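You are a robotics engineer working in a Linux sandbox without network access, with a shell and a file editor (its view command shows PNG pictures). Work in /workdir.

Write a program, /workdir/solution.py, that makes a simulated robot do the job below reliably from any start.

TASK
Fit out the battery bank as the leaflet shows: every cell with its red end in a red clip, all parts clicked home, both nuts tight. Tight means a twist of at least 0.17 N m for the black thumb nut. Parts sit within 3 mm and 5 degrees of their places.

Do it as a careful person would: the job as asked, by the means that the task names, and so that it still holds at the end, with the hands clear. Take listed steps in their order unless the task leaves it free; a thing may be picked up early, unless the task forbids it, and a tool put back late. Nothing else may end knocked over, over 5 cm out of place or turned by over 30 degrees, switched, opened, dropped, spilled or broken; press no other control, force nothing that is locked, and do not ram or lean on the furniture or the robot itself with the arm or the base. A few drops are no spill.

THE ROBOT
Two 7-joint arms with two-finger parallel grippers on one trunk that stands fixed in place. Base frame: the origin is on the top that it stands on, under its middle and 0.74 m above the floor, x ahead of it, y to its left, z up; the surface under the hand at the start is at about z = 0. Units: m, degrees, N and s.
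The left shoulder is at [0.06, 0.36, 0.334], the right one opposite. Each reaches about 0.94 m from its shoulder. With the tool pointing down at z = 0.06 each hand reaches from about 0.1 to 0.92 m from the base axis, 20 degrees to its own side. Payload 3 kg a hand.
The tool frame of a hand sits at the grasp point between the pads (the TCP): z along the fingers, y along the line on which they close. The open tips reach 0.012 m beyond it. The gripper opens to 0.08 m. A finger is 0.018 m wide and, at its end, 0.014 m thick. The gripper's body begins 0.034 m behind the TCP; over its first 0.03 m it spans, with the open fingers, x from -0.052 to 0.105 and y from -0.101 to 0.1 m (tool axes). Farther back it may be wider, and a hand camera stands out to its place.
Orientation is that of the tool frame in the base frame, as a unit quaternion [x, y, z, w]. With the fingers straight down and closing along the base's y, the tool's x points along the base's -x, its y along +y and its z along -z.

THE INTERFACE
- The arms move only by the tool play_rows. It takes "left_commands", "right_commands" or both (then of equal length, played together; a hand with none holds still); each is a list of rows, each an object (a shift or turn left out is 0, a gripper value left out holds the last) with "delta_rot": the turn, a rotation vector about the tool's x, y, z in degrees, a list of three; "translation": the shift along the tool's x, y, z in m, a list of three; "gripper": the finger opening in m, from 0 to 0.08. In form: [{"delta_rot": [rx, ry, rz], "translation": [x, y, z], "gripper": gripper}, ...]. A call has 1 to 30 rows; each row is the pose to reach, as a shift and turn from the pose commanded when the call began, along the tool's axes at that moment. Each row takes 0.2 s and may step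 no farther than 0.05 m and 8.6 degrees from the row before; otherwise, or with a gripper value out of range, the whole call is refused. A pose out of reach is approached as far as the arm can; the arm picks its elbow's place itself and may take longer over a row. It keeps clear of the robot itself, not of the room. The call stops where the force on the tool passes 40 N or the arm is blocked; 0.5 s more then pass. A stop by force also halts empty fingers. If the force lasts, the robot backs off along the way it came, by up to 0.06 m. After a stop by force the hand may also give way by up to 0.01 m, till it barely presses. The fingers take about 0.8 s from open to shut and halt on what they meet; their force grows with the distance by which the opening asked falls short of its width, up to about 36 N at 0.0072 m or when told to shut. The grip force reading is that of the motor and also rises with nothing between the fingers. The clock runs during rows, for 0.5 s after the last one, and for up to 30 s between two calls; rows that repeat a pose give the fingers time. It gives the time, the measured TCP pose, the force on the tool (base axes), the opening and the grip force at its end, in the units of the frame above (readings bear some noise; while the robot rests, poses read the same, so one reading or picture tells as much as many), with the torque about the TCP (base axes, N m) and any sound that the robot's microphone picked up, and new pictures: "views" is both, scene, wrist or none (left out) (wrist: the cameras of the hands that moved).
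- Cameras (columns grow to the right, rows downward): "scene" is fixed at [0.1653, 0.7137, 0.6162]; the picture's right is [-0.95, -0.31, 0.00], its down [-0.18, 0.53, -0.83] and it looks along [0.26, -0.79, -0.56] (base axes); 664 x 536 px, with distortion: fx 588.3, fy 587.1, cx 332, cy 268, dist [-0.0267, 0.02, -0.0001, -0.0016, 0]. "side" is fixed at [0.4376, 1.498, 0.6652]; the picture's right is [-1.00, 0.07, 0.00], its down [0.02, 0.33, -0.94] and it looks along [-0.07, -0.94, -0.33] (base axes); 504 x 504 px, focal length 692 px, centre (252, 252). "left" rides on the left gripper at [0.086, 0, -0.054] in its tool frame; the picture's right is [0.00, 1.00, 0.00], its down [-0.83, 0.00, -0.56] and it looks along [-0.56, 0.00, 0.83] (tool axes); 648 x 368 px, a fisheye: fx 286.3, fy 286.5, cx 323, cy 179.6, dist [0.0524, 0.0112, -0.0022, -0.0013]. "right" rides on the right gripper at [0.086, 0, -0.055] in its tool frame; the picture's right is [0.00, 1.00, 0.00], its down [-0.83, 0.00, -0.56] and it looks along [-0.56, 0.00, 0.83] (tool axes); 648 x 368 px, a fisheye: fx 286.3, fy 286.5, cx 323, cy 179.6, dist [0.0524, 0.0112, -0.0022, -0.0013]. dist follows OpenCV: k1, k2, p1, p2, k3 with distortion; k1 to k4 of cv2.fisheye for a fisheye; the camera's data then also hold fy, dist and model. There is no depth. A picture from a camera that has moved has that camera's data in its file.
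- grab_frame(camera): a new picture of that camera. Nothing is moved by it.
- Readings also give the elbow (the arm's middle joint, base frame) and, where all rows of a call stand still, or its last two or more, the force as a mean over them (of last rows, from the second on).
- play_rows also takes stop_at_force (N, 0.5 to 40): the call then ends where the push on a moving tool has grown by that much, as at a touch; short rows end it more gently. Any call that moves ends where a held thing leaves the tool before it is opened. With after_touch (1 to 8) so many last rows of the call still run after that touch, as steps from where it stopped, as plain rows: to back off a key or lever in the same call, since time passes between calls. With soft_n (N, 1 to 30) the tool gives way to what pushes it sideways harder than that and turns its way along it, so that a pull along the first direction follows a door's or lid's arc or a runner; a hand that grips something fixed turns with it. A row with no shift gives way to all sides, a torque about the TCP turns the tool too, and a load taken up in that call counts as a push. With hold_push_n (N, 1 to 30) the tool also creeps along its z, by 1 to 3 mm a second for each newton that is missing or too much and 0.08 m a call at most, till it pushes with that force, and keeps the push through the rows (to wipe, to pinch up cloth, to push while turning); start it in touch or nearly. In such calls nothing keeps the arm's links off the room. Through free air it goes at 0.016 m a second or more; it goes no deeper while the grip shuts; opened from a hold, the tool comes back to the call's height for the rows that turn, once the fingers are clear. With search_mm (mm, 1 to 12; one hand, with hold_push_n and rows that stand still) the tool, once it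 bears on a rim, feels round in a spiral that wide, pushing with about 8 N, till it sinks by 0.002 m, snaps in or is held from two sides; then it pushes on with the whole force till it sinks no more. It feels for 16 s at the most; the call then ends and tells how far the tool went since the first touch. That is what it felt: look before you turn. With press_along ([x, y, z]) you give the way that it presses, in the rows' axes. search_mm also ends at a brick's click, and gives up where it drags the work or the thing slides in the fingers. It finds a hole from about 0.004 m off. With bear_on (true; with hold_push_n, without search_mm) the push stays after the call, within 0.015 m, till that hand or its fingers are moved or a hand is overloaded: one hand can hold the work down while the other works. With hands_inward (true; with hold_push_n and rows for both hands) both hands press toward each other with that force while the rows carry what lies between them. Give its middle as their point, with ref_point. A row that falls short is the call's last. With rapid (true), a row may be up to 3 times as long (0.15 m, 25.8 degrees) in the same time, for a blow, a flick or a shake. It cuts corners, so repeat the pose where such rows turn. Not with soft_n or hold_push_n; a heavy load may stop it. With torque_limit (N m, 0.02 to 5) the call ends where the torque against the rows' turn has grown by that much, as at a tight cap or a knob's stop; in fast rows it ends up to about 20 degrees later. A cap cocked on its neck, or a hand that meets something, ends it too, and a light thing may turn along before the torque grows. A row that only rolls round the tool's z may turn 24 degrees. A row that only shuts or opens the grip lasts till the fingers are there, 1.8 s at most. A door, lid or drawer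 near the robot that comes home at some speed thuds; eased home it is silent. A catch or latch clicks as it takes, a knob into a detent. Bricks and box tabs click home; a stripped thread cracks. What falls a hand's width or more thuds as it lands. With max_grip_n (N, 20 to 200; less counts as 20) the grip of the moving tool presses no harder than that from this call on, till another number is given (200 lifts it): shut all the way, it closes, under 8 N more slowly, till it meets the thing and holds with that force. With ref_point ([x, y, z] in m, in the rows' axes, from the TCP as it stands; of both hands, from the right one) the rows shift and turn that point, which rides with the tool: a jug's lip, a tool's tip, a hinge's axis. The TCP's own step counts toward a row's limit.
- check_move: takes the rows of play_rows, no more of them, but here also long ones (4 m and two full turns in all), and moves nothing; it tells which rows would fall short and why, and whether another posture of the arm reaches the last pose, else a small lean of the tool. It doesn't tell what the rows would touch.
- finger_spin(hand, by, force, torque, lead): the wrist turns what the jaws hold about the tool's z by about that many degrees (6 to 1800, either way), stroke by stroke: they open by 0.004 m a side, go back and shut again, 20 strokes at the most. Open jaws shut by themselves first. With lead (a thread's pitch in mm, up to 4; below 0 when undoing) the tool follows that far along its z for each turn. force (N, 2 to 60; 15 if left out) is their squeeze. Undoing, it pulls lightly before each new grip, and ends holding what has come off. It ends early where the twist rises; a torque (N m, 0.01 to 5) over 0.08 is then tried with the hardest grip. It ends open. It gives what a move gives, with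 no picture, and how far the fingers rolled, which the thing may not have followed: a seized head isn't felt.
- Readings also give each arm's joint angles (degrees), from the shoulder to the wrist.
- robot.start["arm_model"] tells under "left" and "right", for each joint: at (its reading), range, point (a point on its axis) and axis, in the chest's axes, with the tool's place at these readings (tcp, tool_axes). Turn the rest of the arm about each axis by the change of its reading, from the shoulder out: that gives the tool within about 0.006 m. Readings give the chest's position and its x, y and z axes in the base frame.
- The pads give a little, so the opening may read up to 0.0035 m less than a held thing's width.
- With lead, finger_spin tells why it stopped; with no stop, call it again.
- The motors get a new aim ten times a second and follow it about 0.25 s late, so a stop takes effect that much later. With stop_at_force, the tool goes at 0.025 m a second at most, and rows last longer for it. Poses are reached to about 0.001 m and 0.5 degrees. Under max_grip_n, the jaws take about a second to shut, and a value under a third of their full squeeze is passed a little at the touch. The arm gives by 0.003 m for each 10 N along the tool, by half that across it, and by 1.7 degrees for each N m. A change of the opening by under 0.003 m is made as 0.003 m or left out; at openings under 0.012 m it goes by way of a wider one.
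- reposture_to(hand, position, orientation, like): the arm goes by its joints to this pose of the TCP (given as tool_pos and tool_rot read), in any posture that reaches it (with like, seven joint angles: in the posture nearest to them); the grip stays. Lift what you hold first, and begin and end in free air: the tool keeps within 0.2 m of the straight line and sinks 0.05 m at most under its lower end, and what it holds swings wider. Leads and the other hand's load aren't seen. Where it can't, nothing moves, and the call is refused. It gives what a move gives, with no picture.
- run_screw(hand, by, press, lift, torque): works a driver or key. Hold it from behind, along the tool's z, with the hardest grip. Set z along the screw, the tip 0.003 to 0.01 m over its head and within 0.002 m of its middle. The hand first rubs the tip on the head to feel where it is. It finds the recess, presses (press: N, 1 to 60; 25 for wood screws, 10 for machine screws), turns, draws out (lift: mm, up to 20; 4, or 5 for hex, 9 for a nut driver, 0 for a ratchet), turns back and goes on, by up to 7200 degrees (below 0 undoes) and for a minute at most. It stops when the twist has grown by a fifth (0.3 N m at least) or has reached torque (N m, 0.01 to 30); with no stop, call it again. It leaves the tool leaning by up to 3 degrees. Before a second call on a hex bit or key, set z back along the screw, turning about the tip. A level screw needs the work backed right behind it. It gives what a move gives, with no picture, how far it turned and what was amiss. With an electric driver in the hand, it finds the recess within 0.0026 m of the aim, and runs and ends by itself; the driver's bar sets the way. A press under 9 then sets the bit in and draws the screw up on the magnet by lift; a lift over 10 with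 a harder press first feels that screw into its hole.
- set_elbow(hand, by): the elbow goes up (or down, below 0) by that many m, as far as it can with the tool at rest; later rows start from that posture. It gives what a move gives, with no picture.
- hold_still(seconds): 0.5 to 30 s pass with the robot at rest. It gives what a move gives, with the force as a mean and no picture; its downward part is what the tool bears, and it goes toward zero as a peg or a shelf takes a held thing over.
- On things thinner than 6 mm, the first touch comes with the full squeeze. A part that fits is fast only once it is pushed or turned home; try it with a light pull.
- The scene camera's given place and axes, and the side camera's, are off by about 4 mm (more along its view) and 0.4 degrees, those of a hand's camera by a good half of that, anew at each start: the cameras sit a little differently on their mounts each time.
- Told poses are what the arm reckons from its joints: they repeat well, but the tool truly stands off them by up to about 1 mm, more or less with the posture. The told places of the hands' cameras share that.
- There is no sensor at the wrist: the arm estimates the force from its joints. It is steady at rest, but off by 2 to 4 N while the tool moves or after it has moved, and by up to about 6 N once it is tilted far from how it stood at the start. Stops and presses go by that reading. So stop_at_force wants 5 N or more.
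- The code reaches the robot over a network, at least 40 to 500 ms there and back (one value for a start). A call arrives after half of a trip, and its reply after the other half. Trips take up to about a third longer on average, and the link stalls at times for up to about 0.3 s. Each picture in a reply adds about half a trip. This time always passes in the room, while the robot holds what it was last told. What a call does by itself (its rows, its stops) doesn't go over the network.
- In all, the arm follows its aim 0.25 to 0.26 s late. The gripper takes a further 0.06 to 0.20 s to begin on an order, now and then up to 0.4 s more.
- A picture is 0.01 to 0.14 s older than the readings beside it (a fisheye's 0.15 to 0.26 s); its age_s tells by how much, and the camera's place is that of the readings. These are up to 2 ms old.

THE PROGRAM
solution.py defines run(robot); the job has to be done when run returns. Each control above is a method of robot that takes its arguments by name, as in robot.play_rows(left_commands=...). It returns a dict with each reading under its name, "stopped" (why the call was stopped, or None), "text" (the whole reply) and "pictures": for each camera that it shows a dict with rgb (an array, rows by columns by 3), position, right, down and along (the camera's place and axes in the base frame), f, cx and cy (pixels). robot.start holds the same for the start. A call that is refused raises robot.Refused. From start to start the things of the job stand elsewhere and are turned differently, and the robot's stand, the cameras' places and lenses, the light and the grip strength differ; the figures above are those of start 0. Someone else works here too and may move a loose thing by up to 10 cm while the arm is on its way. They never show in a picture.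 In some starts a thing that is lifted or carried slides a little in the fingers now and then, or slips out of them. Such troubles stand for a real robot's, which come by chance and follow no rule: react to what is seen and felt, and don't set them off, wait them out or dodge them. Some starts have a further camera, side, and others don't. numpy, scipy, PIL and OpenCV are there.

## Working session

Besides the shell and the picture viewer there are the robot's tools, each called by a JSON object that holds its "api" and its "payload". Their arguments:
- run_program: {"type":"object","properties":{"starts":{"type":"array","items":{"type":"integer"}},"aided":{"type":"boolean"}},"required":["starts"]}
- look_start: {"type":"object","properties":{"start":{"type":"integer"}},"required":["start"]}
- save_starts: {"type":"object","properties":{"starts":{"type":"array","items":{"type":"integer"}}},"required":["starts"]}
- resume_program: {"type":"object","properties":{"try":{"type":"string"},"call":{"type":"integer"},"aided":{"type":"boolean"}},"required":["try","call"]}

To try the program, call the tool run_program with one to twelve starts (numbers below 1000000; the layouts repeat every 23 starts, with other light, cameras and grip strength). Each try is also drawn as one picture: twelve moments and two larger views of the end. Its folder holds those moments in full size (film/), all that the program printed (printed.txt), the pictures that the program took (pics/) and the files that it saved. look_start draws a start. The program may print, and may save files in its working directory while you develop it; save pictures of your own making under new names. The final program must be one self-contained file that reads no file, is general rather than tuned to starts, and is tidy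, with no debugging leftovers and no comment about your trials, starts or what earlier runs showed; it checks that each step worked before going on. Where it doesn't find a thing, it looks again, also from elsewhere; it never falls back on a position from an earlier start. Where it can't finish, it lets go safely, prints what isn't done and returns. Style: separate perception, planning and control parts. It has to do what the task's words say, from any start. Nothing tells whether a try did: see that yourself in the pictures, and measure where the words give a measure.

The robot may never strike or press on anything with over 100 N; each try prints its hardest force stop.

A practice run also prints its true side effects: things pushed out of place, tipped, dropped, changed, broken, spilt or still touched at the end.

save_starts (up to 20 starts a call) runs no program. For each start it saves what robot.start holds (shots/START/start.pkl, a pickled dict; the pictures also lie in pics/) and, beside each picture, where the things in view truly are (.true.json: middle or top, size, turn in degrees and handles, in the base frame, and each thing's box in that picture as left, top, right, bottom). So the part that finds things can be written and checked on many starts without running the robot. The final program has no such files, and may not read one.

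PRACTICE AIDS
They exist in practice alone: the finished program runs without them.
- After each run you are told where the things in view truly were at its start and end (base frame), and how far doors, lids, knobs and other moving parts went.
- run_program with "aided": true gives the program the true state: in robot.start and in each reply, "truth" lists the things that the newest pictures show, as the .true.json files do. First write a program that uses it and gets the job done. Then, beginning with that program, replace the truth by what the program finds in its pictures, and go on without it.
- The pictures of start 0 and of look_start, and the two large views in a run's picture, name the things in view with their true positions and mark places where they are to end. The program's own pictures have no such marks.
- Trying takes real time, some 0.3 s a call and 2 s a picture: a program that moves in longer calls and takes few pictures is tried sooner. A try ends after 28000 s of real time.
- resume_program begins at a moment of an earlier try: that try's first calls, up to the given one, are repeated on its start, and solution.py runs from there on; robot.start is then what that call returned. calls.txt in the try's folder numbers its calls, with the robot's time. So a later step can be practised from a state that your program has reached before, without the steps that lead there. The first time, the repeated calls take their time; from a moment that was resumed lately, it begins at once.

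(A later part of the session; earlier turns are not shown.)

```bash
cd /workdir; cat src/56_handling.py src/58_fitting.py src/60_job.py dev/probe.py dev/head.py dev/pb.sh
```

```text
# ======================================================================================
# Control: taking, passing on and setting down parts
# ======================================================================================

# Speeds of the tool (m/s): near things, and where it may touch them.
NEAR, CREEP = 0.06, 0.009
# The push (N) that tells of a touch.
TOUCH = 7


class Handler:
    """Carries out holds on one kind of part."""

    def __init__(self, crew, kind, place):
        self.crew, self.bench, self.kind, self.place = crew, crew.bench, kind, place
        self.barred = set()

    def planner(self, without=None):
        joints = {hand: arm.joints for hand, arm in self.crew.arms.items()}
        return Planner(self.crew.models, self.bench.obstacles(without), joints, self.kind, self.place, self.barred)

    @contextlib.contextmanager
    def trying(self, hold):
        """A hold that gives trouble is not planned again."""
        try:
            yield self.crew.arms[hold.hand]
        except Trouble:
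            self.barred.add(hold.family)
            raise

    def come_to(self, hold, posture, alone=True):
        with self.trying(hold) as arm:
            if alone:
                self.crew.park(self.crew.other(arm))
            if not arm.part and abs(arm.width - hold.opening) > 0.0015:
                arm.grip(hold.opening)
            self.crew.travel(arm, posture)
        return arm

    def last_look(self, arm, thing, spread=(0.0015, 0.0015, 0.0006)):
        """Where a thing is as this arm reckons, from just before it."""
        view = self.crew.look(arm)
        if not shows(view, thing):
            raise Trouble(f"the {thing.kind.name} is no longer where it was")
        return fit_shifted(view, thing.kind.shape, thing.pose, np.array(spread))

    def close_on(self, hold, pose):
        """Goes in round a part at this pose and shuts the fingers; backs out again if that fails."""
        tool = pose @ hold.grasp
        with self.trying(hold) as arm:
            arm.line((moved(tool, hold.way * 0.8), NEAR), (moved(tool, hold.way * 0.1), NEAR), (tool, 2 * CREEP), stop_at_force=TOUCH + 1)
            short = (inv(tool) @ arm.pose)[:3, 3]
            if np.linalg.norm(short) < 0.002:
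                arm.grip(0.0)
                if arm.grips(hold.width):
                    arm.part, arm.hold = self.kind, Hold(arm.hand, hold.grasp @ shift(short[0], 0, short[2]), hold.width)
                    return arm
                arm.grip(hold.opening)
            arm.line((moved(tool, hold.way), NEAR))
            raise Trouble(f"the {arm.hand} hand got no hold of the {self.kind.name}")

    def let_go(self, arm, hold):
        """Opens the fingers and backs away by the way of the hold."""
        arm.grip(hold.opening)
        arm.part = arm.hold = None
        arm.line((moved(arm.pose, hold.way * 0.3), NEAR / 2), (moved(arm.pose, hold.way), NEAR))

    def feel_hold(self, arm):
        if not arm.grips(arm.hold.width):
            raise Trouble(f"the {self.kind.name} has slipped out of the {arm.hand} hand")

    def check_hold(self, arm):
        """Looks how the part lies in the hand now; returns the picture."""
        self.feel_hold(arm)
        view = self.crew.look(arm)
        pose, _ = fit_held(self.kind, view, arm.pose, arm.hold.grasp, self.crew.random)
        arm.hold = Hold(arm.hand, inv(pose) @ arm.pose, arm.hold.width)
        return view

    def pick(self, thing, hold):
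        arm = self.come_to(hold, hold.path[0])
        pose = self.last_look(arm, thing)
        self.bench.forget(thing.spot, self.kind.radius + 0.015)
        self.close_on(hold, pose)
        self.bench.loose.remove(thing)
        arm.line((moved(arm.pose, hold.way * 0.25), NEAR / 2), (moved(arm.pose, hold.way), NEAR))

    def pass_on(self, giving, taking):
        """Hands the part over, unless it turns out to have slid so far that the holds no longer fit."""
        giver = self.come_to(giving, giving.path[-1])
        self.check_hold(giver)
        pose = giver.part_pose
        distance, angle = gap(pose @ taking.grasp, taking.tool)
        if distance > 0.003 or angle > 5:
            return
        taker = self.come_to(taking, taking.path[0], alone=False)
        self.feel_hold(giver)
        self.close_on(taking, self.last_look(taker, Thing(self.kind, pose), [0.0012] * 3))
        self.let_go(giver, giving)

    def set_down(self, arm):
        """Puts what a hand holds on an open part of the bench."""
        hold = rest_for(self.planner(), arm.hold, self.crew.random)
        if not hold:
            raise Trouble(f"there is no room to put the {self.kind.name} down")
        self.come_to(hold, hold.path[0])
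        arm.line((moved(hold.tool, EZ * 0.008), NEAR), (hold.tool, CREEP), stop_at_force=TOUCH)
        self.bench.loose.append(Thing(self.kind, arm.part_pose))
        self.let_go(arm, hold)

    def touch(self, thing, hold):
        """Sets the shut fingertips on top of a thing."""
        arm = self.come_to(hold, hold.path[0])
        tool = moved(hold.tool, (self.last_look(arm, thing) - thing.pose)[:3, 3])
        with self.trying(hold):
            arm.line((moved(tool, EZ * 0.004), NEAR), (moved(tool, -EZ * 0.006), CREEP), stop_at_force=TOUCH - 1)
            if not arm.stopped or arm.pose[2, 3] > tool[2, 3] + 0.003:
                arm.line((hold.hover, NEAR))
                raise Trouble(f"the {arm.hand} hand did not come to rest on the {self.kind.name}")
        return arm

    def drag(self, thing, hold):
        """Draws a part over the bench under the fingertips."""
        arm = self.touch(thing, hold)
        stroke = hold.stroke[-2][:3, 3] - hold.tool[:3, 3]
        start = arm.pose
        pressed = moved(start, -EZ * 0.0025)
        arm.line((pressed, CREEP))
        arm.line((moved(pressed, stroke), 0.025), stop_at_force=14)
        went = (arm.pose - start)[:3, 3] * [1, 1, 0]
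        arm.line((moved(start, went + EZ * 0.006), NEAR / 2), (moved(start, went + hold.way), NEAR))
        self.bench.forget(thing.spot + went / 2, np.linalg.norm(went) / 2 + self.kind.radius + 0.015)
        thing.pose = moved(thing.pose, went)


# ======================================================================================
# Control: putting parts in their places
# ======================================================================================

# How far above its place a part first meets its clips, its studs or its socket (m).
LEAD_IN = {CELL: 0.012, COVER: 0.018, NUT: 0.015}
PIN_LENGTH = 0.010
FIRM_PUSH = 24
# How the arm gives (N/m).
STIFFNESS = 2800
# The nuts' thread, the twist that they are given (N m) and the least turn that runs one down (degrees).
PITCH, TIGHT, RUN_DOWN = 0.001, 0.25, 1500


class Fitter(Handler):
    """Sees one step of the leaflet through."""

    def __init__(self, crew, finder, kind, place):
        super().__init__(crew, kind, place)
        self.finder = finder

    def holder(self):
        return next((arm for arm in self.crew.arms.values() if arm.part), None)

    def fetch(self):
        """Finds the part and picks it up, after drawing it into the open if need be."""
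        for _ in range(5):
            thing = self.finder.find(self.kind)
            planner = self.planner(thing)
            holds, _ = planner.plan(planner.picks(thing.pose))
            if holds:
                return self.pick(thing, holds[0])
            hold = drag_of(planner, thing)
            if not hold:
                break
            self.drag(thing, hold)
        self.barred.clear()
        raise Trouble(f"no hand gets at the {self.kind.name}")

    def deliver(self):
        """Brings the part from the hand that holds it to its place."""
        for _ in range(7):
            arm = self.holder()
            holds, meeting = self.planner().plan([arm.hold])
            if not holds:
                break
            if meeting:
                self.pass_on(*meeting)
            elif self.seat(holds[-1]):
                return
        self.set_down(self.holder())
        raise Trouble(f"the {self.kind.name} could not be brought to its place as it was held")

    def seat(self, hold):
        """Puts the part in its place, unless it turns out to have slid so far that the hold no longer fits."""
        arm = self.come_to(hold, hold.path[0])
        place = hold.tool @ inv(hold.grasp)
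        for attempt in range(3):
            view = self.check_hold(arm)
            tool = place @ arm.hold.grasp
            distance, angle = gap(tool, hold.tool)
            if distance > 0.003 or angle > 5:
                return False
            if self.kind in SOCKETS:
                hiding = [b for thing in self.bench.seated + [Thing(self.kind, arm.part_pose)] for b in thing.boxes()]
                tool = moved(tool, socket_shift(view, SOCKETS[self.kind][1], self.place, hiding))
            if self.enter(arm, tool, feel=attempt > 0):
                if self.kind is NUT:
                    self.screw_down(arm, tool)
                self.let_go(arm, hold)
                self.confirm(arm)
                return True
            arm.line((moved(arm.pose, EZ * 0.008), NEAR / 2), (moved(tool, hold.way), NEAR))
        raise Trouble(f"the {self.kind.name} did not find its way in")

    def enter(self, arm, tool, feel):
        """Lowers the part into its clips, over its studs or into its socket; tells whether it went home."""
        lead = LEAD_IN.get(self.kind, PIN_LENGTH)
        clicks = self.kind not in (COVER, NUT)

        def height():
            return (arm.pose - tool)[2, 3]

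        def press(push):
            arm.line((moved(arm.pose, -EZ * (height() + 0.004 + push / STIFFNESS)), CREEP), stop_at_force=push)
            self.feel_hold(arm)

        arm.sounds = ""
        if arm.line((moved(tool, EZ * 0.034), NEAR), (moved(tool, EZ * (lead + 0.003)), NEAR), stop_at_force=TOUCH + 1):
            return False
        if feel and self.kind is not CELL:
            press(TOUCH - 1)
            arm.feel_for_hole(0.003, 12)
            if not arm.stopped:
                return False
        if not clicks:
            press(TOUCH + 1)
            return height() < (0.002 if self.kind is COVER else lead - 0.004)
        press(FIRM_PUSH)
        if not arm.sounds and height() < lead - 0.004:
            press(FIRM_PUSH + 8)
        return "snap" in arm.sounds and height() < 0.003

    def screw_down(self, arm, tool):
        """Runs the nut down its stud and tightens it."""
        turned = 0
        for _ in range(3):
            turned += arm.spin(1000, TIGHT, PITCH)
            if arm.stopped:
                break

    def confirm(self, arm):
        """Checks by eye that the part is in its place."""
        view = self.crew.look(arm)
        pose = refine([view], self.kind.shape, self.place, (4, 3, 2, 1.5), near_pose(self.place, [0.002] * 3 + [0.05] * 3))[0]
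        self.seen = pose, agreement(view, self.kind.shape, pose), shows(view, Thing(self.kind, self.place))
        self.bench.seated.append(Thing(self.kind, self.place))

    def recover(self):
        """After trouble: notes what has left the hands, and lifts them off the work."""
        for arm in self.crew.arms.values():
            if arm.part and not arm.grips(arm.hold.width):
                arm.part = arm.hold = None
                self.bench.forget(arm.pose[:3, 3], np.inf)
            if arm.pose[2, 3] < 0.06:
                arm.line((moved(arm.pose, EZ * 0.04), NEAR / 2))

    def see_through(self):
        for attempt in range(8):
            try:
                if not self.holder():
                    self.fetch()
                return self.deliver()
            except Trouble as trouble:
                print(f"{self.kind.name}: {trouble}")
                self.recover()
        raise Trouble(f"the {self.kind.name} could not be put in its place")


# ======================================================================================
# The job
# ======================================================================================

def run(robot):
    crew = Crew(robot)
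    finder = Finder(crew)
    done = 0
    try:
        finder.take_bearings()
        for kind, place in STEPS:
            Fitter(crew, finder, kind, crew.bench.board @ frame(np.array(place) * MM)).see_through()
            done += 1
    except Trouble as trouble:
        print(f"Stopped: {trouble}. Not done: " + ", ".join(kind.name for kind, _ in STEPS[done:]))
    for arm in crew.arms.values():
        with contextlib.suppress(Trouble):
            crew.park(arm)


# ---- practice tracer ----
import sys, traceback
np.set_printoptions(precision=1, suppress=True, linewidth=200)
_LOG=open('log.txt','w',buffering=1); _S=dict(n=0,t=0,truth=[],crew=None,pics=0); _REC=[]; _VIEWS={}
def log(*a): print(*a,file=_LOG)
def _B(p):
    b=_S['crew'].bench; return (apply(inv(b.board),p) if b else np.array(p))*1000
class _Proxy:
    def __init__(s,r): s.r=r; s.start=r.start; s.Refused=r.Refused
    def __getattr__(s,name):
        f=getattr(s.r,name)
        def g(**k):
            h=k.get('hand') or k.get('camera') or ('left' if 'left_commands' in k else 'right')
            try: r=f(**k)
            except s.Refused as e:
                _S['n']+=1; log('  #%d REFUSED'%_S['n'],name,h,e,np.round(k.get('like',[]))); raise
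            _S['n']+=1
            if name=='grab_frame': _S['truth']=r.get('truth',[]); _S['pics']+=1; return r
            _S['t']=r['time']
            o={a:b for a,b in k.items() if a in('stop_at_force','hold_push_n','search_mm','by')}
            rows=k.get(h+'_commands')
            if rows: o['n']=len(rows); o['d']=np.array(rows[-1]['translation'])*1000; 
            if rows and 'gripper' in rows[0]: o={'grip':round(rows[0]['gripper']*1000,1)}
            x={a:(b.split('): ')[-1][:70] if a=='stopped' else b) for a,b in r.items() if not a.startswith(('left','right','chest','stop' + 's so','stopped in')) and a not in('text','pictures','truth','time') and b}
            if name!='grab_frame' or x: log('  #%d %.0f'%(_S['n'],r['time']),name[:4],h[0],o or '','p',_B(r[h+'_tool_pos']),'f',np.array(r[h+'_ft_force']),'w %.1f'%(r[h+'_width']*1000),np.round(r[h+'_joint angles']).astype(int) if name[:4]=='repo' else '',x or '')
            return r
        return g
def _wrap(owner,name,after):
    f=owner[name] if isinstance(owner,dict) else getattr(owner,name)
    def g(*a,**k):
        t=time.process_time(); r=f(*a,**k); after(r,time.process_time()-t,*a); return r
    if isinstance(owner,dict): owner[name]=g
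    else: setattr(owner,name,g)
_NAMES={'cell':'battery cell','cover':'cell cover','nut':'black thumb nut'}
def _err(kind,pose):
    lo=np.min([s.low for s in kind.shape.solids],0); hi=np.max([s.high for s in kind.shape.solids],0); c=apply(pose,(lo+hi)/2)
    m=[t for t in _S['truth'] if t['name']==_NAMES.get(kind.name,kind.name)]
    if not m: return ''
    t=min(m,key=lambda t:np.linalg.norm(c-t['centre']))
    return 'err %s tilt %.0f/%d'%((c-t['centre'])*1000,np.degrees(np.arccos(np.clip(pose[2,2],-1,1))),t['tilt'])
def _tw(T): return untwist(T)*[1000,1000,1000,57.3,57.3,57.3]
def _look(v,t,crew,arm):
    _S['view']=v; v.call=_S['n']; _VIEWS[v.call]=v_meta=dict(hand=v.hand,pose=v.pose,told=v.told,hands=np.float32(v.hands),balls=np.float32(v.balls),boxes=np.float32(v.boxes),tones=v.tones,tool=arm.pose,truth=_S['truth'])
_wrap(Crew,'look',_look)
def _insp(r,t,f,thing):
    log('inspect',thing.kind.name,_B(thing.spot),'->',r and '%s %s cr %.2f lead %.0f %s'%(r.kind.name,_B(r.spot),r.credence,r.lead,_err(r.kind,r.pose)),'%.1fs'%t,'view',max(_VIEWS))
_wrap(Finder,'inspect',_insp)
def _ident(r,t,b,colour,spot,views,thorough):
    if thorough: _REC.append(('identify',colour,spot,[v.call for v in views],r and (r.kind.name,r.pose)))
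_wrap(Bench,'identify',_ident)
def _held(r,t,kind,view,tool,grasp,rnd):
    r,q=r; _REC.append(('held',kind.name,view.call,tool,grasp,r)); log('held',kind.name,'view',view.call,_tw(inv(tool)@r@grasp),'q %.2f'%q,_err(kind,r),'%.1fs'%t)
_wrap(globals(),'fit_held',_held)
def _sock(r,t,view,shape,place,hiding): log('socket',r*1000)
_wrap(globals(),'socket_shift',_sock)
def _last(r,t,h,arm,thing,*a):
    _REC.append(('last',thing.kind.name,max(_VIEWS),thing.pose,r)); log('last look',thing.kind.name,'view',max(_VIEWS),(r-thing.pose)[:3,3]*1000,'q %.2f'%agreement(_S['view'],thing.kind.shape,r),_err(thing.kind,r))
_wrap(Handler,'last_look',_last)
def _plan(r,t,p,starts):
    log('plan',p.kind.name,len(starts),r[0] and [(h.hand[0],round(h.width*1000),h.opening and round(h.opening*1000),h.tool is not None and round(float(lean_of(h.tool)))) for h in r[0]],'%.1fs'%t)
_wrap(Planner,'plan',_plan)
def _drag(r,t,p,thing): log('drag',r and (r.hand,lean_of(r.tool).round(),(r.stroke[-2]-r.tool)[:3,3]*1000),'%.1fs'%t)
_wrap(globals(),'drag_of',_drag)
def _conf(r,t,f,arm):
    _REC.append(('seen',f.kind.name,max(_VIEWS),f.place,f.seen[0])); log('confirm',f.kind.name,'view',max(_VIEWS),_tw(inv(f.place)@f.seen[0]),'q %.2f %s'%f.seen[1:],_err(f.kind,f.place),arm.sounds)
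_wrap(Fitter,'confirm',_conf)
def _state(tag):
    c=_S['crew']; b=c.bench
    _REC.append(('state',tag,_S['n'],dict(board=b.board,leaflet=b.leaflet,cal={h:(a.correction,a.offset,a.mount) for h,a in c.arms.items()},joints={h:a.joints for h,a in c.arms.items()},
        loose=[(t.kind.name,t.pose,t.credence,t.inspected) for t in b.loose],seated=[(t.kind.name,t.pose) for t in b.seated])))
    pickle.dump((_VIEWS,_REC),open('rec.pkl','wb'))
def _bear(r,t,f):
    log('bearings',f.bench.board[:3,3]*1000,'%.0fs'%t,[(x.kind.name,tuple(_B(x.spot).round().astype(int).tolist()),round(float(x.credence),1)) for x in f.bench.loose])
_wrap(Finder,'take_bearings',_bear)
_init=Crew.__init__
def _ci(s,r): _S['crew']=s; _init(s,r)
Crew.__init__=_ci
_see=Fitter.see_through; _OUT=[]
def _st(f):
    k=_S['step']=_S.get('step',-1)+1
    if k not in DO: return
    log('=== step',k,f.kind.name,'call',_S['n'],'t %.0f'%_S['t']); _state(k); t0=_S['t']
    try: _see(f)
    except Trouble as e:
        if not GO_ON: raise
        print(e); _OUT.append('%d:FAIL'%k)
        for a in f.crew.arms.values():
            if a.part: a.grip(0.06); a.part=a.hold=None
    else: _OUT.append('%d:%.0f'%(k,_S['t']-t0))
Fitter.see_through=_st
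_rec=Fitter.recover
def _rc(f): log('TROUBLE',sys.exc_info()[1]); _state('trouble'); _rec(f)
Fitter.recover=_rc
_run=run
def run(robot):
    try: _run(_Proxy(robot))
    except Exception: traceback.print_exc(limit=-3,file=sys.stdout); log(traceback.format_exc())
    if _S['crew'].bench: _state('end')
    print(' '.join(_OUT),'| t %.0f pics %d cpu %.0f'%(_S['t'],_S['pics'],time.process_time()))
import numpy as np, cv2, itertools, pickle, time
from scipy.ndimage import gaussian_filter1d
from scipy.optimize import least_squares
from scipy.spatial import KDTree
from scipy.spatial.transform import Rotation
import functools
import copy
import contextlib
#!/bin/bash
# pb.sh "DO-expression" GO_ON : practice build with tracer
cd /workdir; (cat dev/head.py src/[1-8]*.py; echo; echo "DO=list(${1:-range(18)}); GO_ON=${2:-0}"; cat dev/probe.py $3) > solution.py; python -m pyflakes solution.py 2>/dev/null | head; python -c "import solution"
```

```bash
cd /workdir; cat src/30_camera.py src/31_colour.py src/32_fit.py; cat dev/feas.py dev/ld.py dev/rv.py
```

```text
# ======================================================================================
# Perception: pictures
# ======================================================================================

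def ray_depths(eye, rays, boxes, balls):
    """How far each ray goes till it enters each box, then each ball; infinite where it doesn't."""
    start = np.einsum("mij,mj->mi", boxes[:, :3], eye - boxes[:, 3]).astype(np.float32)
    pace = 1 / (rays @ boxes[:, :3].reshape(-1, 3).T + 1e-12).astype(np.float32).reshape(len(rays), -1, 3)
    middle, half = -start * pace, boxes[:, 4].astype(np.float32) * np.abs(pace)
    enter, leave = (middle - half).max(2), (middle + half).min(2)
    ahead = rays @ (balls[:, :3] - eye).T
    inside = balls[:, 3] ** 2 - ((balls[:, :3] - eye) ** 2).sum(1) + ahead ** 2
    depths = np.c_[np.where(enter < leave, enter, -1), np.where(inside > 0, ahead - np.sqrt(np.abs(inside)), -1)]
    return np.where(depths > 0, depths, np.inf)


def remembered(method):
    """Keeps the results of a function of a view with that view."""
    @functools.wraps(method)
    def wrapper(view, *arguments):
        key = (method.__name__, *arguments)
        if key not in view.cache:
            view.cache[key] = method(view, *arguments)
        return view.cache[key]
    return wrapper


# What the known things in a picture look like: like the bench, of no colour, or of any colour.
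WOODEN, GREY, MOTLEY = range(3)


class View:
    """A picture with the camera that took it, and the boxes and balls of the known things before it."""

    def __init__(self, picture, hand=None):
        self.hand = hand
        self.rgb = np.asarray(picture["rgb"], np.float32)
        self.height, self.width = self.rgb.shape[:2]
        self.focal = np.array([picture["f"], picture.get("fy", picture["f"])])
        self.centre = np.array([picture["cx"], picture["cy"]]) - 0.5
        self.fisheye = picture.get("model") == "fisheye"
        self.dist = np.asarray(picture.get("dist", np.zeros(5)), float)
        u, _, v = np.linalg.svd(np.c_[picture["right"], picture["down"], picture["along"]])
        self.pose = self.told = frame(picture["position"], u @ v)
        self.hands, self.balls = [], np.zeros((0, 4))
        self.boxes, self.tones = np.zeros((0, 5, 3)), np.zeros(0, int)
        self.cache = {}

    def place(self, correction, offset):
        """Puts the camera where it truly is, given how it sits on its mount and how far its arm reads off."""
        self.pose = moved(self.told @ correction, offset)

    @property
    def eye(self):
        return self.pose[:3, 3]

    def project(self, points, pose=None):
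        pose = self.pose if pose is None else pose
        c = (np.asarray(points, float) - pose[:3, 3]) @ pose[:3, :3]
        k = self.dist
        if self.fisheye:
            r = np.hypot(c[..., 0], c[..., 1]) + 1e-12
            angle = np.minimum(np.arctan2(r, c[..., 2]), 1.5)
            a2 = angle * angle
            plane = c[..., :2] * (angle * (1 + a2 * (k[0] + a2 * (k[1] + a2 * (k[2] + a2 * k[3])))) / r)[..., None]
        else:
            plane = c[..., :2] / np.maximum(c[..., 2:], 1e-3)
            r2 = np.minimum((plane ** 2).sum(-1, keepdims=True), 1.5)
            plane = plane * (1 + r2 * (k[0] + r2 * k[1]) + 2 * plane @ k[[3, 2]][:, None]) + r2 * k[[3, 2]]
        return plane * self.focal + self.centre

    def rays(self, pixels):
        """Unit directions (base frame) of a hand camera's pixels."""
        plane = (np.asarray(pixels, float) - self.centre) / self.focal
        r = np.linalg.norm(plane, axis=-1, keepdims=True) + 1e-12
        angle, k = r, self.dist
        for _ in range(6):
            a2 = angle * angle
            angle = r / (1 + a2 * (k[0] + a2 * (k[1] + a2 * (k[2] + a2 * k[3]))))
        return np.concatenate([plane / r * np.sin(angle), np.cos(angle)], -1) @ self.pose[:3, :3].T

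    def on_level(self, pixels, height):
        """Where the rays of these pixels meet a level plane."""
        rays = self.rays(pixels)
        return self.eye + rays * (height - self.eye[2]) / np.minimum(rays[..., 2:], -1e-3)

    def inside(self, pixels, border=3):
        within = ((pixels >= border) & (pixels < np.array([self.width, self.height]) - 1 - border)).all(-1)
        return within & (np.linalg.norm(pixels - self.centre, axis=-1) < 0.49 * self.width if self.fisheye else True)

    def sees(self, points):
        """Which points are in the picture and behind none of the known things."""
        free = self.inside(self.project(points))
        if len(self.boxes) and free.any():
            sight = points[free] - self.eye
            depths = ray_depths(self.eye, unit(sight), self.boxes, self.balls).min(1)
            free[free] = depths > np.linalg.norm(sight, axis=1) - 0.0015
        return free

    @remembered
    def backdrop(self):
        """Per pixel: how far off the first known thing is, and its tone."""
        stride = 4
        pixels = np.stack(np.meshgrid(np.arange(0, self.width, stride), np.arange(0, self.height, stride)), -1) + 1.5
        depths = ray_depths(self.eye, self.rays(pixels.reshape(-1, 2)), self.boxes, self.balls)
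        depth = np.where(self.inside(pixels, 0), depths.min(1).reshape(pixels.shape[:2]), 0)
        tone = np.r_[self.tones, np.full(len(self.balls), GREY)][depths.argmin(1)].reshape(depth.shape)
        grown = (-cv2.dilate(-np.minimum(depth, 9).astype(np.float32), None),
                 cv2.dilate(np.where(depth < 9, tone, WOODEN).astype(np.uint8), None))
        return [cv2.resize(a, (self.width, self.height), interpolation=cv2.INTER_NEAREST) for a in grown]

    def sample(self, pixels, image=None):
        image = self.rgb if image is None else image
        flat = pixels.reshape(-1, 2).astype(np.float32)
        grid = np.r_[flat, np.zeros((-len(flat) % 1024, 2), np.float32)].reshape(-1, 1024, 2)
        values = cv2.remap(image, grid, None, cv2.INTER_LINEAR, borderMode=cv2.BORDER_REPLICATE)
        return values.reshape((-1,) + image.shape[2:])[:len(flat)].reshape(pixels.shape[:-1] + image.shape[2:])

    def plan(self, pose, xs, ys, height, image=None):
        """The picture laid out on a level grid of the given frame, and where it is valid."""
        grid = np.stack(np.broadcast_arrays(xs[:, None], ys[None, :], height), -1)
        pixels = self.project(apply(pose, grid))
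        return self.sample(pixels, image), self.inside(pixels)

    def paint(self, shape, pose, mask=None, tags=None):
        """Adds the pixels that a shape covers to a mask."""
        mask = np.zeros((self.height, self.width), np.uint8) if mask is None else mask
        steps = np.linspace(0, 1, 6)[:, None, None]
        for s in shape.solids:
            if tags is None or s.tag in tags:
                middle = (s.low + s.high) / 2
                corners = s.corners + np.sign(s.corners - middle) * s.rounding * 0.7
                points = corners[s.edges[:, 0]] * steps + corners[s.edges[:, 1]] * (1 - steps)
                pixels = self.project(apply(pose, points.reshape(-1, 3)))
                cv2.fillConvexPoly(mask, cv2.convexHull(np.round(pixels * 8).astype(np.int32)), 1, shift=3)
        return mask

    @remembered
    def gradients(self):
        """The colour gradients (along columns, along rows) and the level that a true edge exceeds."""
        soft = cv2.GaussianBlur(self.rgb, (0, 0), 0.8)
        gx, gy = (cv2.Scharr(soft, -1, a, b, scale=1 / 32) for a, b in ((1, 0), (0, 1)))
        grain = np.percentile(np.linalg.norm(gx, axis=2)[40:-40, 80:-80], 40)
        return gx, gy, (1.7 * grain + 0.018 * cv2.blur(soft.mean(2), (7, 7))).astype(np.float32)


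# ======================================================================================
# Perception: colours
# ======================================================================================

# A hue is the logarithms of red over green and of blue over green. Each colour runs along a line
# of hues, from pale in a glare to deep in the shade.
HUES = {"wood": [(0.2, -0.31), (0.37, -0.65)], "grey": [(-0.03, -0.2), (0.0, 0.0), (0.12, -0.18)],
        "teal": [(-0.3, -0.05), (-1.6, -0.03)], "blue": [(-0.1, 0.25), (-0.3, 0.45), (-0.9, 0.62)],
        "green": [(-0.15, -0.24), (-0.45, -0.55), (-1.2, -0.9)], "purple": [(0.2, 0.2), (0.6, 0.75)],
        "red": [(0.6, -0.1), (1.1, -0.17), (1.7, -0.4)], "yellow": [(0.14, -0.55), (0.23, -0.95), (0.26, -2.2)],
        "orange": [(0.36, -0.25), (0.62, -0.6), (0.75, -1.05), (0.82, -1.8)]}
WOOD_HUE = np.array([0.255, -0.4])


@functools.cache
def hue_table(colour):
    """For a grid of hues: from -1 (plainly another colour) to 1 (plainly this one)."""
    grid = np.stack(np.meshgrid(*[np.linspace(-2.5, 2.5, 251)] * 2), -1)
    away = {}
    for name, line in HUES.items():
        points = np.concatenate([np.linspace(a, b, 30) for a, b in zip(line, line[1:])])
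        away[name] = KDTree(points).query(grid)[0]
    own = np.minimum(away.pop("wood"), away.pop("grey")) if colour == "plain" else away.pop(colour)
    return np.clip((np.min(list(away.values()), 0) - own) / 0.1, -1, 1).astype(np.float32)


@remembered
def hues(view):
    """Per pixel: its hue and the logarithm of its brightness over the wood's. The wood shows the camera's cast."""
    r, g, b = cv2.split(np.log(cv2.GaussianBlur(view.rgb, (0, 0), 0.9) + 4))
    raw = np.dstack([r - g, b - g, np.maximum(np.maximum(r, g), b)])
    some = raw[::4, ::4].reshape(-1, 3)
    wood = some[(np.abs(some[:, :2] - WOOD_HUE) < [0.13, 0.2]).all(1) & (some[:, 2] > 3.5)]
    return (raw - (np.median(wood, 0) - [*WOOD_HUE, 0] if len(wood) > 400 else [0, 0, 4.8])).astype(np.float32)


@remembered
def against_wood(view):
    """Per pixel: by how much it is paler, and by how much brighter, than the wood round it."""
    hue = hues(view)
    weight = ((evidence(view, "wood") > 0.5) & (hue[..., 2] > -1.1)).astype(np.float32)
    small = cv2.resize(np.dstack([hue * weight[..., None], weight]), None, fx=1 / 8, fy=1 / 8, interpolation=cv2.INTER_AREA)
    small = cv2.GaussianBlur(small, (0, 0), 2.5) + np.float32([*WOOD_HUE, 0, 1]) * 0.002
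    apart = hue - cv2.resize(small[..., :3] / small[..., 3:], (view.width, view.height))
    return 0.84 * apart[..., 1] - 0.54 * apart[..., 0], apart[..., 2]


@remembered
def evidence(view, colour):
    """Per pixel: from -1 (it is not of this colour) to 1 (it is)."""
    if colour not in ("black", "white", "metal"):
        return cv2.remap(hue_table(colour), (hues(view)[..., :2] + 2.5) * 50, None, cv2.INTER_LINEAR,
                         borderMode=cv2.BORDER_REPLICATE)
    paler, brighter = against_wood(view)
    pale = (paler - 0.1) / 0.05
    if colour == "white":
        fits = np.minimum(pale, (brighter + 0.65) / 0.2)
    elif colour == "black":
        fits = np.maximum(np.minimum(pale, (-0.1 - brighter) / 0.2), (-0.8 - brighter) / 0.2)
    else:
        fits = np.maximum(pale, (np.abs(brighter + 0.15) - 0.55) / 0.2)
    return np.minimum(np.clip(fits, -1, 1), evidence(view, "plain"))


def telling(view, colour, distance):
    """The pixels that can tell of a thing of this colour at this distance: nothing before it, nothing like it behind."""
    depth, tone = view.backdrop()
    return (depth > distance) & (tone < (MOTLEY if colour in HUES else GREY))
# ======================================================================================
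# Perception: fitting shapes to pictures
# ======================================================================================

def edge_samples(view, shape, pose, tags=None):
    """The shape's edges as this view should show them: index, point, pixel, pixel normal, is-outline."""
    index, points, outward, outline = shape.visible_edges(apply(inv(pose), view.eye))
    placed = apply(pose, points)
    keep = view.sees(placed) & (np.isin(shape.tags[index], tags) if tags else True)
    index, points, outward, outline, placed = (v[keep] for v in (index, points, outward, outline, placed))
    pixels = view.project(placed)
    along = view.project(placed + shape.tangents[index] @ pose[:3, :3].T * 1e-4) - pixels
    normals = unit(along[:, ::-1] * [1, -1])
    out = view.project(placed + outward @ pose[:3, :3].T * 1e-4) - pixels
    normals[(normals * out).sum(1) < 0] *= -1
    return index, points, pixels, normals, outline


def edge_strength(view, pixels, normals, offsets):
    """How clear an edge runs across each normal at each offset, as a multiple of the picture's grain."""
    gx, gy, level = view.gradients()
    along = normals[:, ::-1] * [1, -1]
    spots = (pixels[:, None, None] + offsets[None, :, None, None] * normals[:, None, None]
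             + np.array([-1.0, 0.0, 1.0])[None, None, :, None] * along[:, None, None])
    x, y = view.sample(spots, gx).mean(2), view.sample(spots, gy).mean(2)
    across = np.linalg.norm(x * normals[:, None, :1] + y * normals[:, None, 1:], axis=2)
    lengthwise = np.linalg.norm(x * along[:, None, :1] + y * along[:, None, 1:], axis=2)
    return np.maximum(across - 0.7 * lengthwise, 0) / view.sample(pixels, level)[:, None]


def nearest_edges(view, pixels, normals, reach):
    """The offset along each normal of the likeliest edge within reach, and its weight."""
    offsets = np.arange(-reach - 0.5, reach + 0.6, 0.5)
    strength = edge_strength(view, pixels, normals, offsets)
    before, here, after = strength[:, :-2], strength[:, 1:-1], strength[:, 2:]
    merit = np.where((here >= before) & (here > after) & (here > 0.8),
                     np.log(here + 0.3) * 0.6 + 3 - (offsets[1:-1] / reach) ** 2, 0)
    rows, best = np.arange(len(pixels)), merit.argmax(1)
    a, b, c = before[rows, best], here[rows, best], after[rows, best]
    found = merit[rows, best] > 0
    return (offsets[1:-1][best] + np.where(found, 0.25 * (a - c) / (a - 2 * b + c - 1e-9), 0),
            np.where(found, np.clip(b / 2.5, 0, 1), 0))


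def refine(views, shape, pose, reaches=(4, 3, 2, 1.5, 1.5), prior=None, tags=None, slacks=None):
    """Moves the shape till its edges lie on those in the pictures.

    prior(pose) gives further residuals, in standard deviations. Slacks tell how far off its place each
    camera may be (m); outlines may then also show a little swollen or shrunk. Returns the pose, and
    the poses at which the pictures show the shape.
    """
    nudges = [twist(row) for row in np.eye(6) * 1e-5]
    spreads = np.concatenate([[0.004] * 3 + [0.2] * 3] + [[slack] * 3 + [0.25] for slack in slacks or ()])
    errors = np.zeros(len(spreads))

    def as_seen(k):
        return pose @ frame(errors[6 + 4 * k:9 + 4 * k]) if slacks else pose

    for reach in reaches:
        rows, misses, weights = [np.zeros((0, len(errors)))], [np.zeros(0)], [np.zeros(0)]
        for k, view in enumerate(views):
            seen = as_seen(k)
            _, points, pixels, normals, outline = edge_samples(view, shape, seen, tags)
            if len(points):
                offsets, weight = nearest_edges(view, pixels, normals, reach)
                row = np.zeros((len(points), len(errors)))
                row[:, :6] = np.stack([((view.project(apply(seen @ nudge, points)) - pixels) * normals).sum(1)
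                                       for nudge in nudges], 1) / 1e-5
                if slacks:
                    row[:, 6 + 4 * k:10 + 4 * k] = np.c_[row[:, :3], outline]
                    offsets = offsets - outline * errors[9 + 4 * k]
                rows.append(row)
                misses.append(offsets)
                weights.append(weight * np.where(outline, 1.0, 0.5))
        rows, misses, weights = np.concatenate(rows), np.concatenate(misses), np.concatenate(weights)
        known = prior(pose) if prior else np.zeros(0)
        slopes = np.zeros((len(known), len(errors)))
        if prior:
            slopes[:, :6] = np.stack([prior(pose @ nudge) - known for nudge in nudges], 1) / 1e-5
        step = np.zeros(len(errors))
        for _ in range(4):
            w = weights / (1 + ((misses - rows @ step) / (0.35 * reach)) ** 2) / (0.5 * reach) ** 2
            normal = rows.T @ (rows * w[:, None]) + slopes.T @ slopes + np.diag(spreads ** -2)
            step = np.linalg.solve(normal, rows.T @ (w * misses) - slopes.T @ known - errors / spreads ** 2)
        pose = pose @ twist(step)
        errors[6:] += step[6:]
    return pose, [as_seen(k) for k in range(len(views))]


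def support(views, shape, pose, tags=None, outline_only=False):
    """For each edge sample in sight: from -1 (the picture shows no edge there) to 1 (it does)."""
    votes = [np.zeros(0)]
    for view in views:
        _, _, pixels, normals, outline = edge_samples(view, shape, pose, tags)
        if len(pixels):
            strength = edge_strength(view, pixels, normals, np.array([-2.2, -0.7, 0.0, 0.7, 2.2]))
            peak, flank = strength[:, 1:4].max(1), strength[:, [0, 4]].max(1)
            vote = np.clip(np.log(np.maximum(peak - 0.5 * np.maximum(flank - peak, 0), 1e-3) / 1.2) * 1.5, -1, 1)
            votes.append(vote[outline] if outline_only else vote)
    return np.concatenate(votes)


def near_pose(expected, spread):
    """A prior: the pose lies within this spread (x, y, z, then turns, in its own axes) of another."""
    back = inv(expected)
    return lambda pose: untwist(back @ pose) / spread


def covered(view, sums, solid, poses, sides=1.0):
    """For many poses at once: the sum of an evidence map over the pixels that a convex solid covers.

    The map comes summed along its rows, so a face's sum is one along its edges. Upright faces count by sides.
    """
    turns = poses[:, :3, :3]
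    eyes = np.einsum("nij,ni->nj", turns, view.eye - poses[:, :3, 3])
    facing = (eyes @ solid.normals.T > solid.offsets) * np.clip(sides + 1.5 * turns[:, 2] @ solid.normals.T, sides, 1)
    sense = facing[:, solid.edges[:, 2]] - facing[:, solid.edges[:, 3]]
    which, edge = np.nonzero(sense)
    pixels = view.project(solid.corners @ turns.swapaxes(1, 2) + poses[:, None, :3, 3])
    a, b = pixels[which, solid.edges[edge, 0]], pixels[which, solid.edges[edge, 1]]
    steps = (np.arange(6)[None, :, None] + 0.5) / 6
    values = view.sample(a[:, None] + (b - a)[:, None] * steps - [0.5, 0], sums).mean(1)
    return np.bincount(which, values * (a - b)[:, 1] * sense[which, edge], len(poses))


def climb(merit, poses, random, rounds, step, swing, axis=None):
    """Random hill climbing from many poses at once; given an axis, they turn about it alone."""
    best = merit(poses)
    tries = 16
    for scale in np.geomspace(1, 0.12, rounds):
        moves = random.normal(size=(len(poses), tries, 6)) * scale * np.array([step] * 3 + [np.radians(swing)] * 3)
        moves *= random.random(moves.shape) < 0.6
        if axis is not None:
            moves[..., 3:] = moves[..., 3:4] * axis
        trials = np.repeat(poses[:, None], tries, 1)
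        trials[..., :3, 3] += moves[..., :3]
        trials[..., :3, :3] = (Rotation.from_rotvec(moves[..., 3:].reshape(-1, 3)).as_matrix()
                               .reshape(len(poses), tries, 3, 3) @ trials[..., :3, :3])
        merits = merit(trials.reshape(-1, 4, 4)).reshape(len(poses), tries)
        rows, top = np.arange(len(poses)), merits.argmax(1)
        better = merits[rows, top] > best
        poses = np.where(better[:, None, None], trials[rows, top], poses)
        best = np.maximum(best, merits[rows, top])
    order = np.argsort(-best)
    return poses[order], best[order]
from ld import *
def world(i):
    B=pickle.load(open(f'cal/{i}.pkl','rb'))[0]; bench=make_bench(i,B); P=pickle.load(open(f'cal/p{i}.pkl','rb'))
    for n,T in P.items(): bench.loose.append(Thing(KINDS[n],T))
    S=pickle.load(open(f'cal/s{i}.pkl','rb'))
    for t in data(i)['truth']:
        k=KINDS[t['name']]; c=np.array(t['centre']); a=np.radians(t['yaw']); d=np.array([np.cos(a),np.sin(a),0])
        if k is COVER: bench.loose.append(Thing(k,aimed(c*[1,1,0],EZ,d)))
        if k is CELL:
            m=[T for n,T,cr in S if n=='cell' and np.linalg.norm(T[:3,3]-c)<0.012]
            if m and m[0][:3,1]@d>0: d=-d
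            bench.loose.append(Thing(k,aimed(c,EZ,-d+(0 if not m or abs(m[0][2,1])<0.1 else EZ*m[0][2,1]))))
    for n,T,cr in S:
        if n=='nut' and cr>0.5: bench.loose.append(Thing(NUT,frame(apply(T,NUT.middle)*[1,1,0])))
    return bench
def study(i,only=None):
    bench=world(i); out=[]; base=_M['right'].shoulder
    for kind,pl in STEPS:
        place=bench.board@shift(*np.array(pl)*MM); mine=[l for l in bench.loose if l.kind is kind]
        t0=time.time(); res='NONE'; l=None
        for l in mine:
            P=Planner(_M,bench.obstacles(l),{h:READY for h in HANDS},kind,place)
            pk=P.picks(l.pose); holds,meet=P.plan(pk)
            if holds: res=''.join(h.hand[0] for h in (holds if meet else holds[:1]))+'%d/%d'%(lean_of(holds[0].tool),lean_of(holds[-1].tool)); break
        else:
          if mine:
            res='<%d'%(np.linalg.norm((l.spot-base)[:2])*1000)
            for n in range(3):
                P=Planner(_M,bench.obstacles(l),{h:READY for h in HANDS},kind,place); d=drag_of(P,l)
                if not d: res+=' XXX(p%d @%s)'%(len(pk),(apply(inv(bench.board),l.spot)[:2]*1000).round().astype(int)); break
                st=(d.stroke[-2]-d.tool)[:3,3]; l.pose=moved(l.pose,st); res+=' %s%d:%d'%(d.hand[0],lean_of(d.tool),np.linalg.norm(st)*1000)
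                P=Planner(_M,bench.obstacles(l),{h:READY for h in HANDS},kind,place); holds,meet=P.plan(P.picks(l.pose))
                if holds: break
            else: res+=' XXX'
            res+='>'
        bench.loose=[x for x in bench.loose if x is not l]; bench.seated.append(Thing(kind,place))
        if res[0]=='<' or res=='NONE' or len(res.rstrip('0123456789/'))>2 or time.time()-t0>5: out.append('%s:%s%s'%(kind.name[:2]+kind.name.split()[-1][:1],res,'[%.0f]'%(time.time()-t0) if time.time()-t0>5 else ''))
    print(i,' '.join(out),flush=True)
from ld import _M
if __name__=='__main__':
    for i in map(int,sys.argv[1:]): study(i)
import glob,sys
sys.path.insert(0,'/workdir/dev')
exec(open('/workdir/dev/head.py').read())
for _f in sorted(glob.glob('/workdir/src/[1-8]*.py')): exec(compile(open(_f).read(),_f,'exec'))
from off import board as true_board, start as load_start
from truth import things
from mont import mont
from pk import load as loadpic, bgr
np.set_printoptions(precision=4,suppress=True,linewidth=200)
def data(i):
    return pickle.load(open(sorted(glob.glob(f'/workdir/runs/*_start{i}/data.pkl'))[-1],'rb'))
def raw_views(i):
    d=data(i); out=[]
    for v in d['views']:
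        V=View(v['picture']); V.hand=v['hand']; V.tag=v['tag']; V.joints=v['joints']; out.append(V)
    return d,out
def cal_views(i):
    d,vs=raw_views(i); board,hands=pickle.load(open(f'/workdir/dev/cal/{i}.pkl','rb'))
    for V in vs: V.pose=moved(V.told@hands[V.hand][0],hands[V.hand][1])
    return d,vs,board
KINDS={k.name:k for k,_ in STEPS}; KINDS.update({'battery cell':CELL,'cell cover':COVER,'black thumb nut':NUT})
_M={h:ArmModel(load_start(0),h) for h in HANDS}
def dress(V,B,leaf=None):
    boxes=BOARD.boxes(B); tones=[GREY]*len(boxes)
    f=FITTINGS.boxes(B); boxes+=f; tones+=[WOODEN]*len(f)
    f=[box_mm(B,*z) for z in KEEP_OUT]+POLE+foot_boxes(_M['left'])+foot_boxes(_M['right'])
    if leaf is not None: f+=surroundings(B,leaf)[-1:]
    balls=[]
    for h,(q,w,T) in V.joints.items():
        f+=list(placed(hand_boxes(w+0),T[None])[0]); balls.append(np.c_[_M[h].forward(q)[1][0],ArmModel.RADIUS][:-2 if h==V.hand else None])
    V.boxes=np.array(boxes+f); V.tones=np.array(tones+[MOTLEY]*len(f)); V.balls=np.concatenate(balls); V.cache={}
    return V
def true_centre(kind,pose):
    lo=np.min([s.low for s in kind.shape.solids],0); hi=np.max([s.high for s in kind.shape.solids],0)
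    return apply(pose,(lo+hi)/2)

def bench_boxes(b,l): return BOARD.boxes(b)+FITTINGS.boxes(b)+surroundings(b,l)
def dress2(V,bench):
    boxes,tones=bench.scenery(); f=[]; balls=[]
    for h,(q,w,T) in V.joints.items():
        f+=list(placed(hand_boxes(w+0),T[None])[0]); balls.append(np.c_[_M[h].forward(q)[1][0],ArmModel.RADIUS][:-2 if h==V.hand else None])
    V.boxes=np.array(boxes+f); V.tones=np.array(tones+[GREY]*len(f)); V.balls=np.concatenate(balls); V.cache={}
    return V
def make_bench(i,B):
    bench=Bench(B,POLE+foot_boxes(_M['left'])+foot_boxes(_M['right'])); bench.leaflet=pickle.load(open(f'/workdir/dev/cal/l{i}.pkl','rb')); return bench
from ld import *
from ld import _M
import json,os
exec(open('/workdir/dev/vis.py').read())
class Run:
    def __init__(s,name):
        s.dir=glob.glob(f'/workdir/runs/{name}')[0]; s.meta,s.rec=pickle.load(open(s.dir+'/rec.pkl','rb'))
        files=sorted(f for f in os.listdir(s.dir+'/pics') if f.endswith('.png') and not f.startswith('000_'))
        s.files=dict(zip(sorted(s.meta),sorted(files,key=lambda f:int(f.split('_')[0]))))
    def view(s,n):
        m=s.meta[n]; f=s.dir+'/pics/'+s.files[n]; p=json.load(open(f[:-4]+'.json')); p['rgb']=cv2.imread(f)[:,:,::-1]
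        V=View(p,m['hand']); assert np.abs(V.told-m['told']).max()<2e-3,(n,f)
        V.pose=m['pose']; V.hands=list(np.float64(m['hands'])); V.balls=np.float64(m['balls']); V.boxes=np.float64(m['boxes']); V.tones=m['tones']; V.tool=m['tool']; V.truth=m['truth']; V.call=n
        return V
    def state(s,call):
        return [r[3] for r in s.rec if r[0]=='state' and r[2]<=call][-1]
    def bench(s,call):
        st=s.state(call); b=Bench(st['board'],POLE+foot_boxes(_M['left'])+foot_boxes(_M['right'])); b.leaflet=st['leaflet']
        b.loose=[Thing(KINDS[n],T,c,0,i) for n,T,c,i in st['loose']]; b.seated=[Thing(KINDS[n],T) for n,T in st['seated']]; return b
```

```bash
cd /workdir/dev; cat f_a.txt f_b.txt | sort -n; ls /workdir/shots/3 /workdir/shots/3/pics; cat off.py truth.py | head -40
```

```text
0 chm:lrl29/0 grf:<535 r29:84>
1 yef:<219 r0:180> grf:<417 r0:36 r0:12 r0:12 XXX>[9] isl:<148 XXX(p50 @[-144 -362])>[6]
2 cec:<468 r0:27 r0:11 r0:11 XXX>[20] pur:rlr0/0 yef:<305 r0:12 r0:12 r0:12 XXX>[13] grf:<348 r0:60> orf:<160 r0:156> blf:rlr15/14 isl:rlr6/14
3 coc:<454 r0:27> nun:NONE blr:rlr1/0 pur:rlr2/0 vom:rlr2/0 grf:<115 XXX(p30 @[-194  -87])>[7] orf:<614 r15:67> blf:<545 r0:20> isl:rlr18/15
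4 cec:lr0/0[6] cec:<372 l30:11>[12] blr:<139 XXX(p342 @[-175 -203])>[15] yef:<132 XXX(p0 @[-150 -112])>[11] blf:<511 r0:76>
5 nun:lrl15/0 pur:rl0/0[8] yef:<453 r0:27> grf:<305 l44:11>[6] blf:lrl15/0
6 coc:<582 l0:12> pur:rl0/14[8] isl:lrl2/0
7 coc:<454 r0:20> nun:rlr15/0 blr:rlr16/0 pur:<136 XXX(p332 @[-159 -170])>[17] grf:<515 r15:92> blf:<560 r0:12 r0:12 r0:12 XXX>[24]
8 nun:<599 XXX(p0 @[ 276 -229])> blr:<170 r14:172> pur:rlr3/0 vom:rlr15/0 grf:<196 r0:116> blf:rlr12/15 isl:rlr7/14[7]
9 nun:rlr15/0 blr:rlr0/0 pur:rlr1/0 yef:rlr14/14 grf:rlr13/14 orf:<133 XXX(p20 @[-180    5])>[9] blf:rlr14/0 isl:<370 r0:100>
10 cec:<390 r0:11 r0:11 r0:11 XXX>[34] blr:rlr4/0 pur:rlr16/0 chm:rlr3/0 yef:rlr17/15 grf:<203 r0:108> orf:rlr17/15 blf:rlr18/15 isl:rlr8/15
11 cec:<649 r15:212>[6] yef:<250 l0:67 l0:116 l0:12 XXX>[38] grf:lrl17/0 orf:lrl15/0 blf:<398 r0:84>
12 blr:lr15/0[5] yef:lrl15/0 grf:rlr11/0 orf:<114 XXX(p32 @[-247 -421])>
13 grf:<402 r0:76 r0:12> orf:<157 XXX(p30 @[-147 -394])>[6] blf:<513 r0:51>
14 blr:rlr15/0 pur:rlr1/0 yef:rlr15/14 grf:rlr15/14 orf:<507 r0:19> blf:rlr33/0 isl:rlr5/0
15 coc:<597 l0:12> blr:<152 r44:172> yef:<311 l0:36> grf:lrl17/0 orf:<144 l44:20 r0:83>[16] blf:<363 l0:36>
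16 pur:<157 l15:188>[12] grf:<199 l0:84> orf:<119 XXX(p30 @[-189 -384])>[10] blf:rlr14/0
17 cec:r0/0[42] cec:r15/14[31] cec:r0/0[32] nun:rlr15/0 blr:rlr0/0 pur:rlr15/0 vom:rlr1/0 yef:<524 r0:12 r0:12 r0:12 XXX>[14] grf:rlr15/15 orf:rlr16/0 blf:<295 r0:36> isl:rlr5/0[5]
18 pur:lr14/0[8] yef:<131 XXX(p32 @[-160 -367])>[15] orf:rlr17/0
19 blr:lr3/15[20] pur:<141 r44:196>[6] yef:lrl16/0 grf:lrl17/0 orf:<473 r0:124> blf:<385 r0:52>
20 coc:<595 l0:12> nun:lrl15/0 grf:lrl30/0 orf:<263 r14:52>
21 blr:rlr3/0 pur:rlr0/0 yef:<125 XXX(p26 @[-195 -102])>[6] grf:<481 r0:51> blf:<280 r0:27> isl:rlr35/14
22 blr:<151 r44:67 r29:123>[7] grf:<123 XXX(p16 @[-287 -188])>[14] blf:rlr11/0 isl:rlr22/0
/workdir/shots/3:
pics
start.pkl

/workdir/shots/3/pics:
000_left.json
000_left.png
000_left.true.json
000_right.json
000_right.png
000_right.true.json
000_scene.json
000_scene.png
000_scene.true.json
000_side.json
000_side.png
000_side.true.json
from truth import things
import numpy as np, pickle
def board(i):
    c=[t['centre'] for t in things(i) if t['name']=='battery cell' and t['tilt']==4 and t['centre'][2]>0.017]
    y=c[0][1]-0.245+0.0521
    return np.array([0.3427-(0.05 if i in(2,10) else 0),y,0])
def start(i): return pickle.load(open(f'/workdir/shots/{i}/start.pkl','rb'))
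import json,glob
def things(i):
    out={}
    L=[]
    for f in sorted(glob.glob(f'/workdir/shots/{i}/pics/*.true.json')):
        for t in json.load(open(f))['things']:
            key=(t['name'],tuple(t.get('centre',t.get('top',[]))))
            if key not in out: out[key]=t
    return list(out.values())
if __name__=='__main__':
    for i in range(23):
        print('---',i)
        for t in sorted(things(i),key=lambda t:t['name']):
            print('  ',t['name'][:14],t.get('centre'),t['yaw'],t['tilt'],{k:v for k,v in t.items() if k not in('name','centre','yaw','tilt','size','box','foot_top_z')} or '', end=';')
        print()
```

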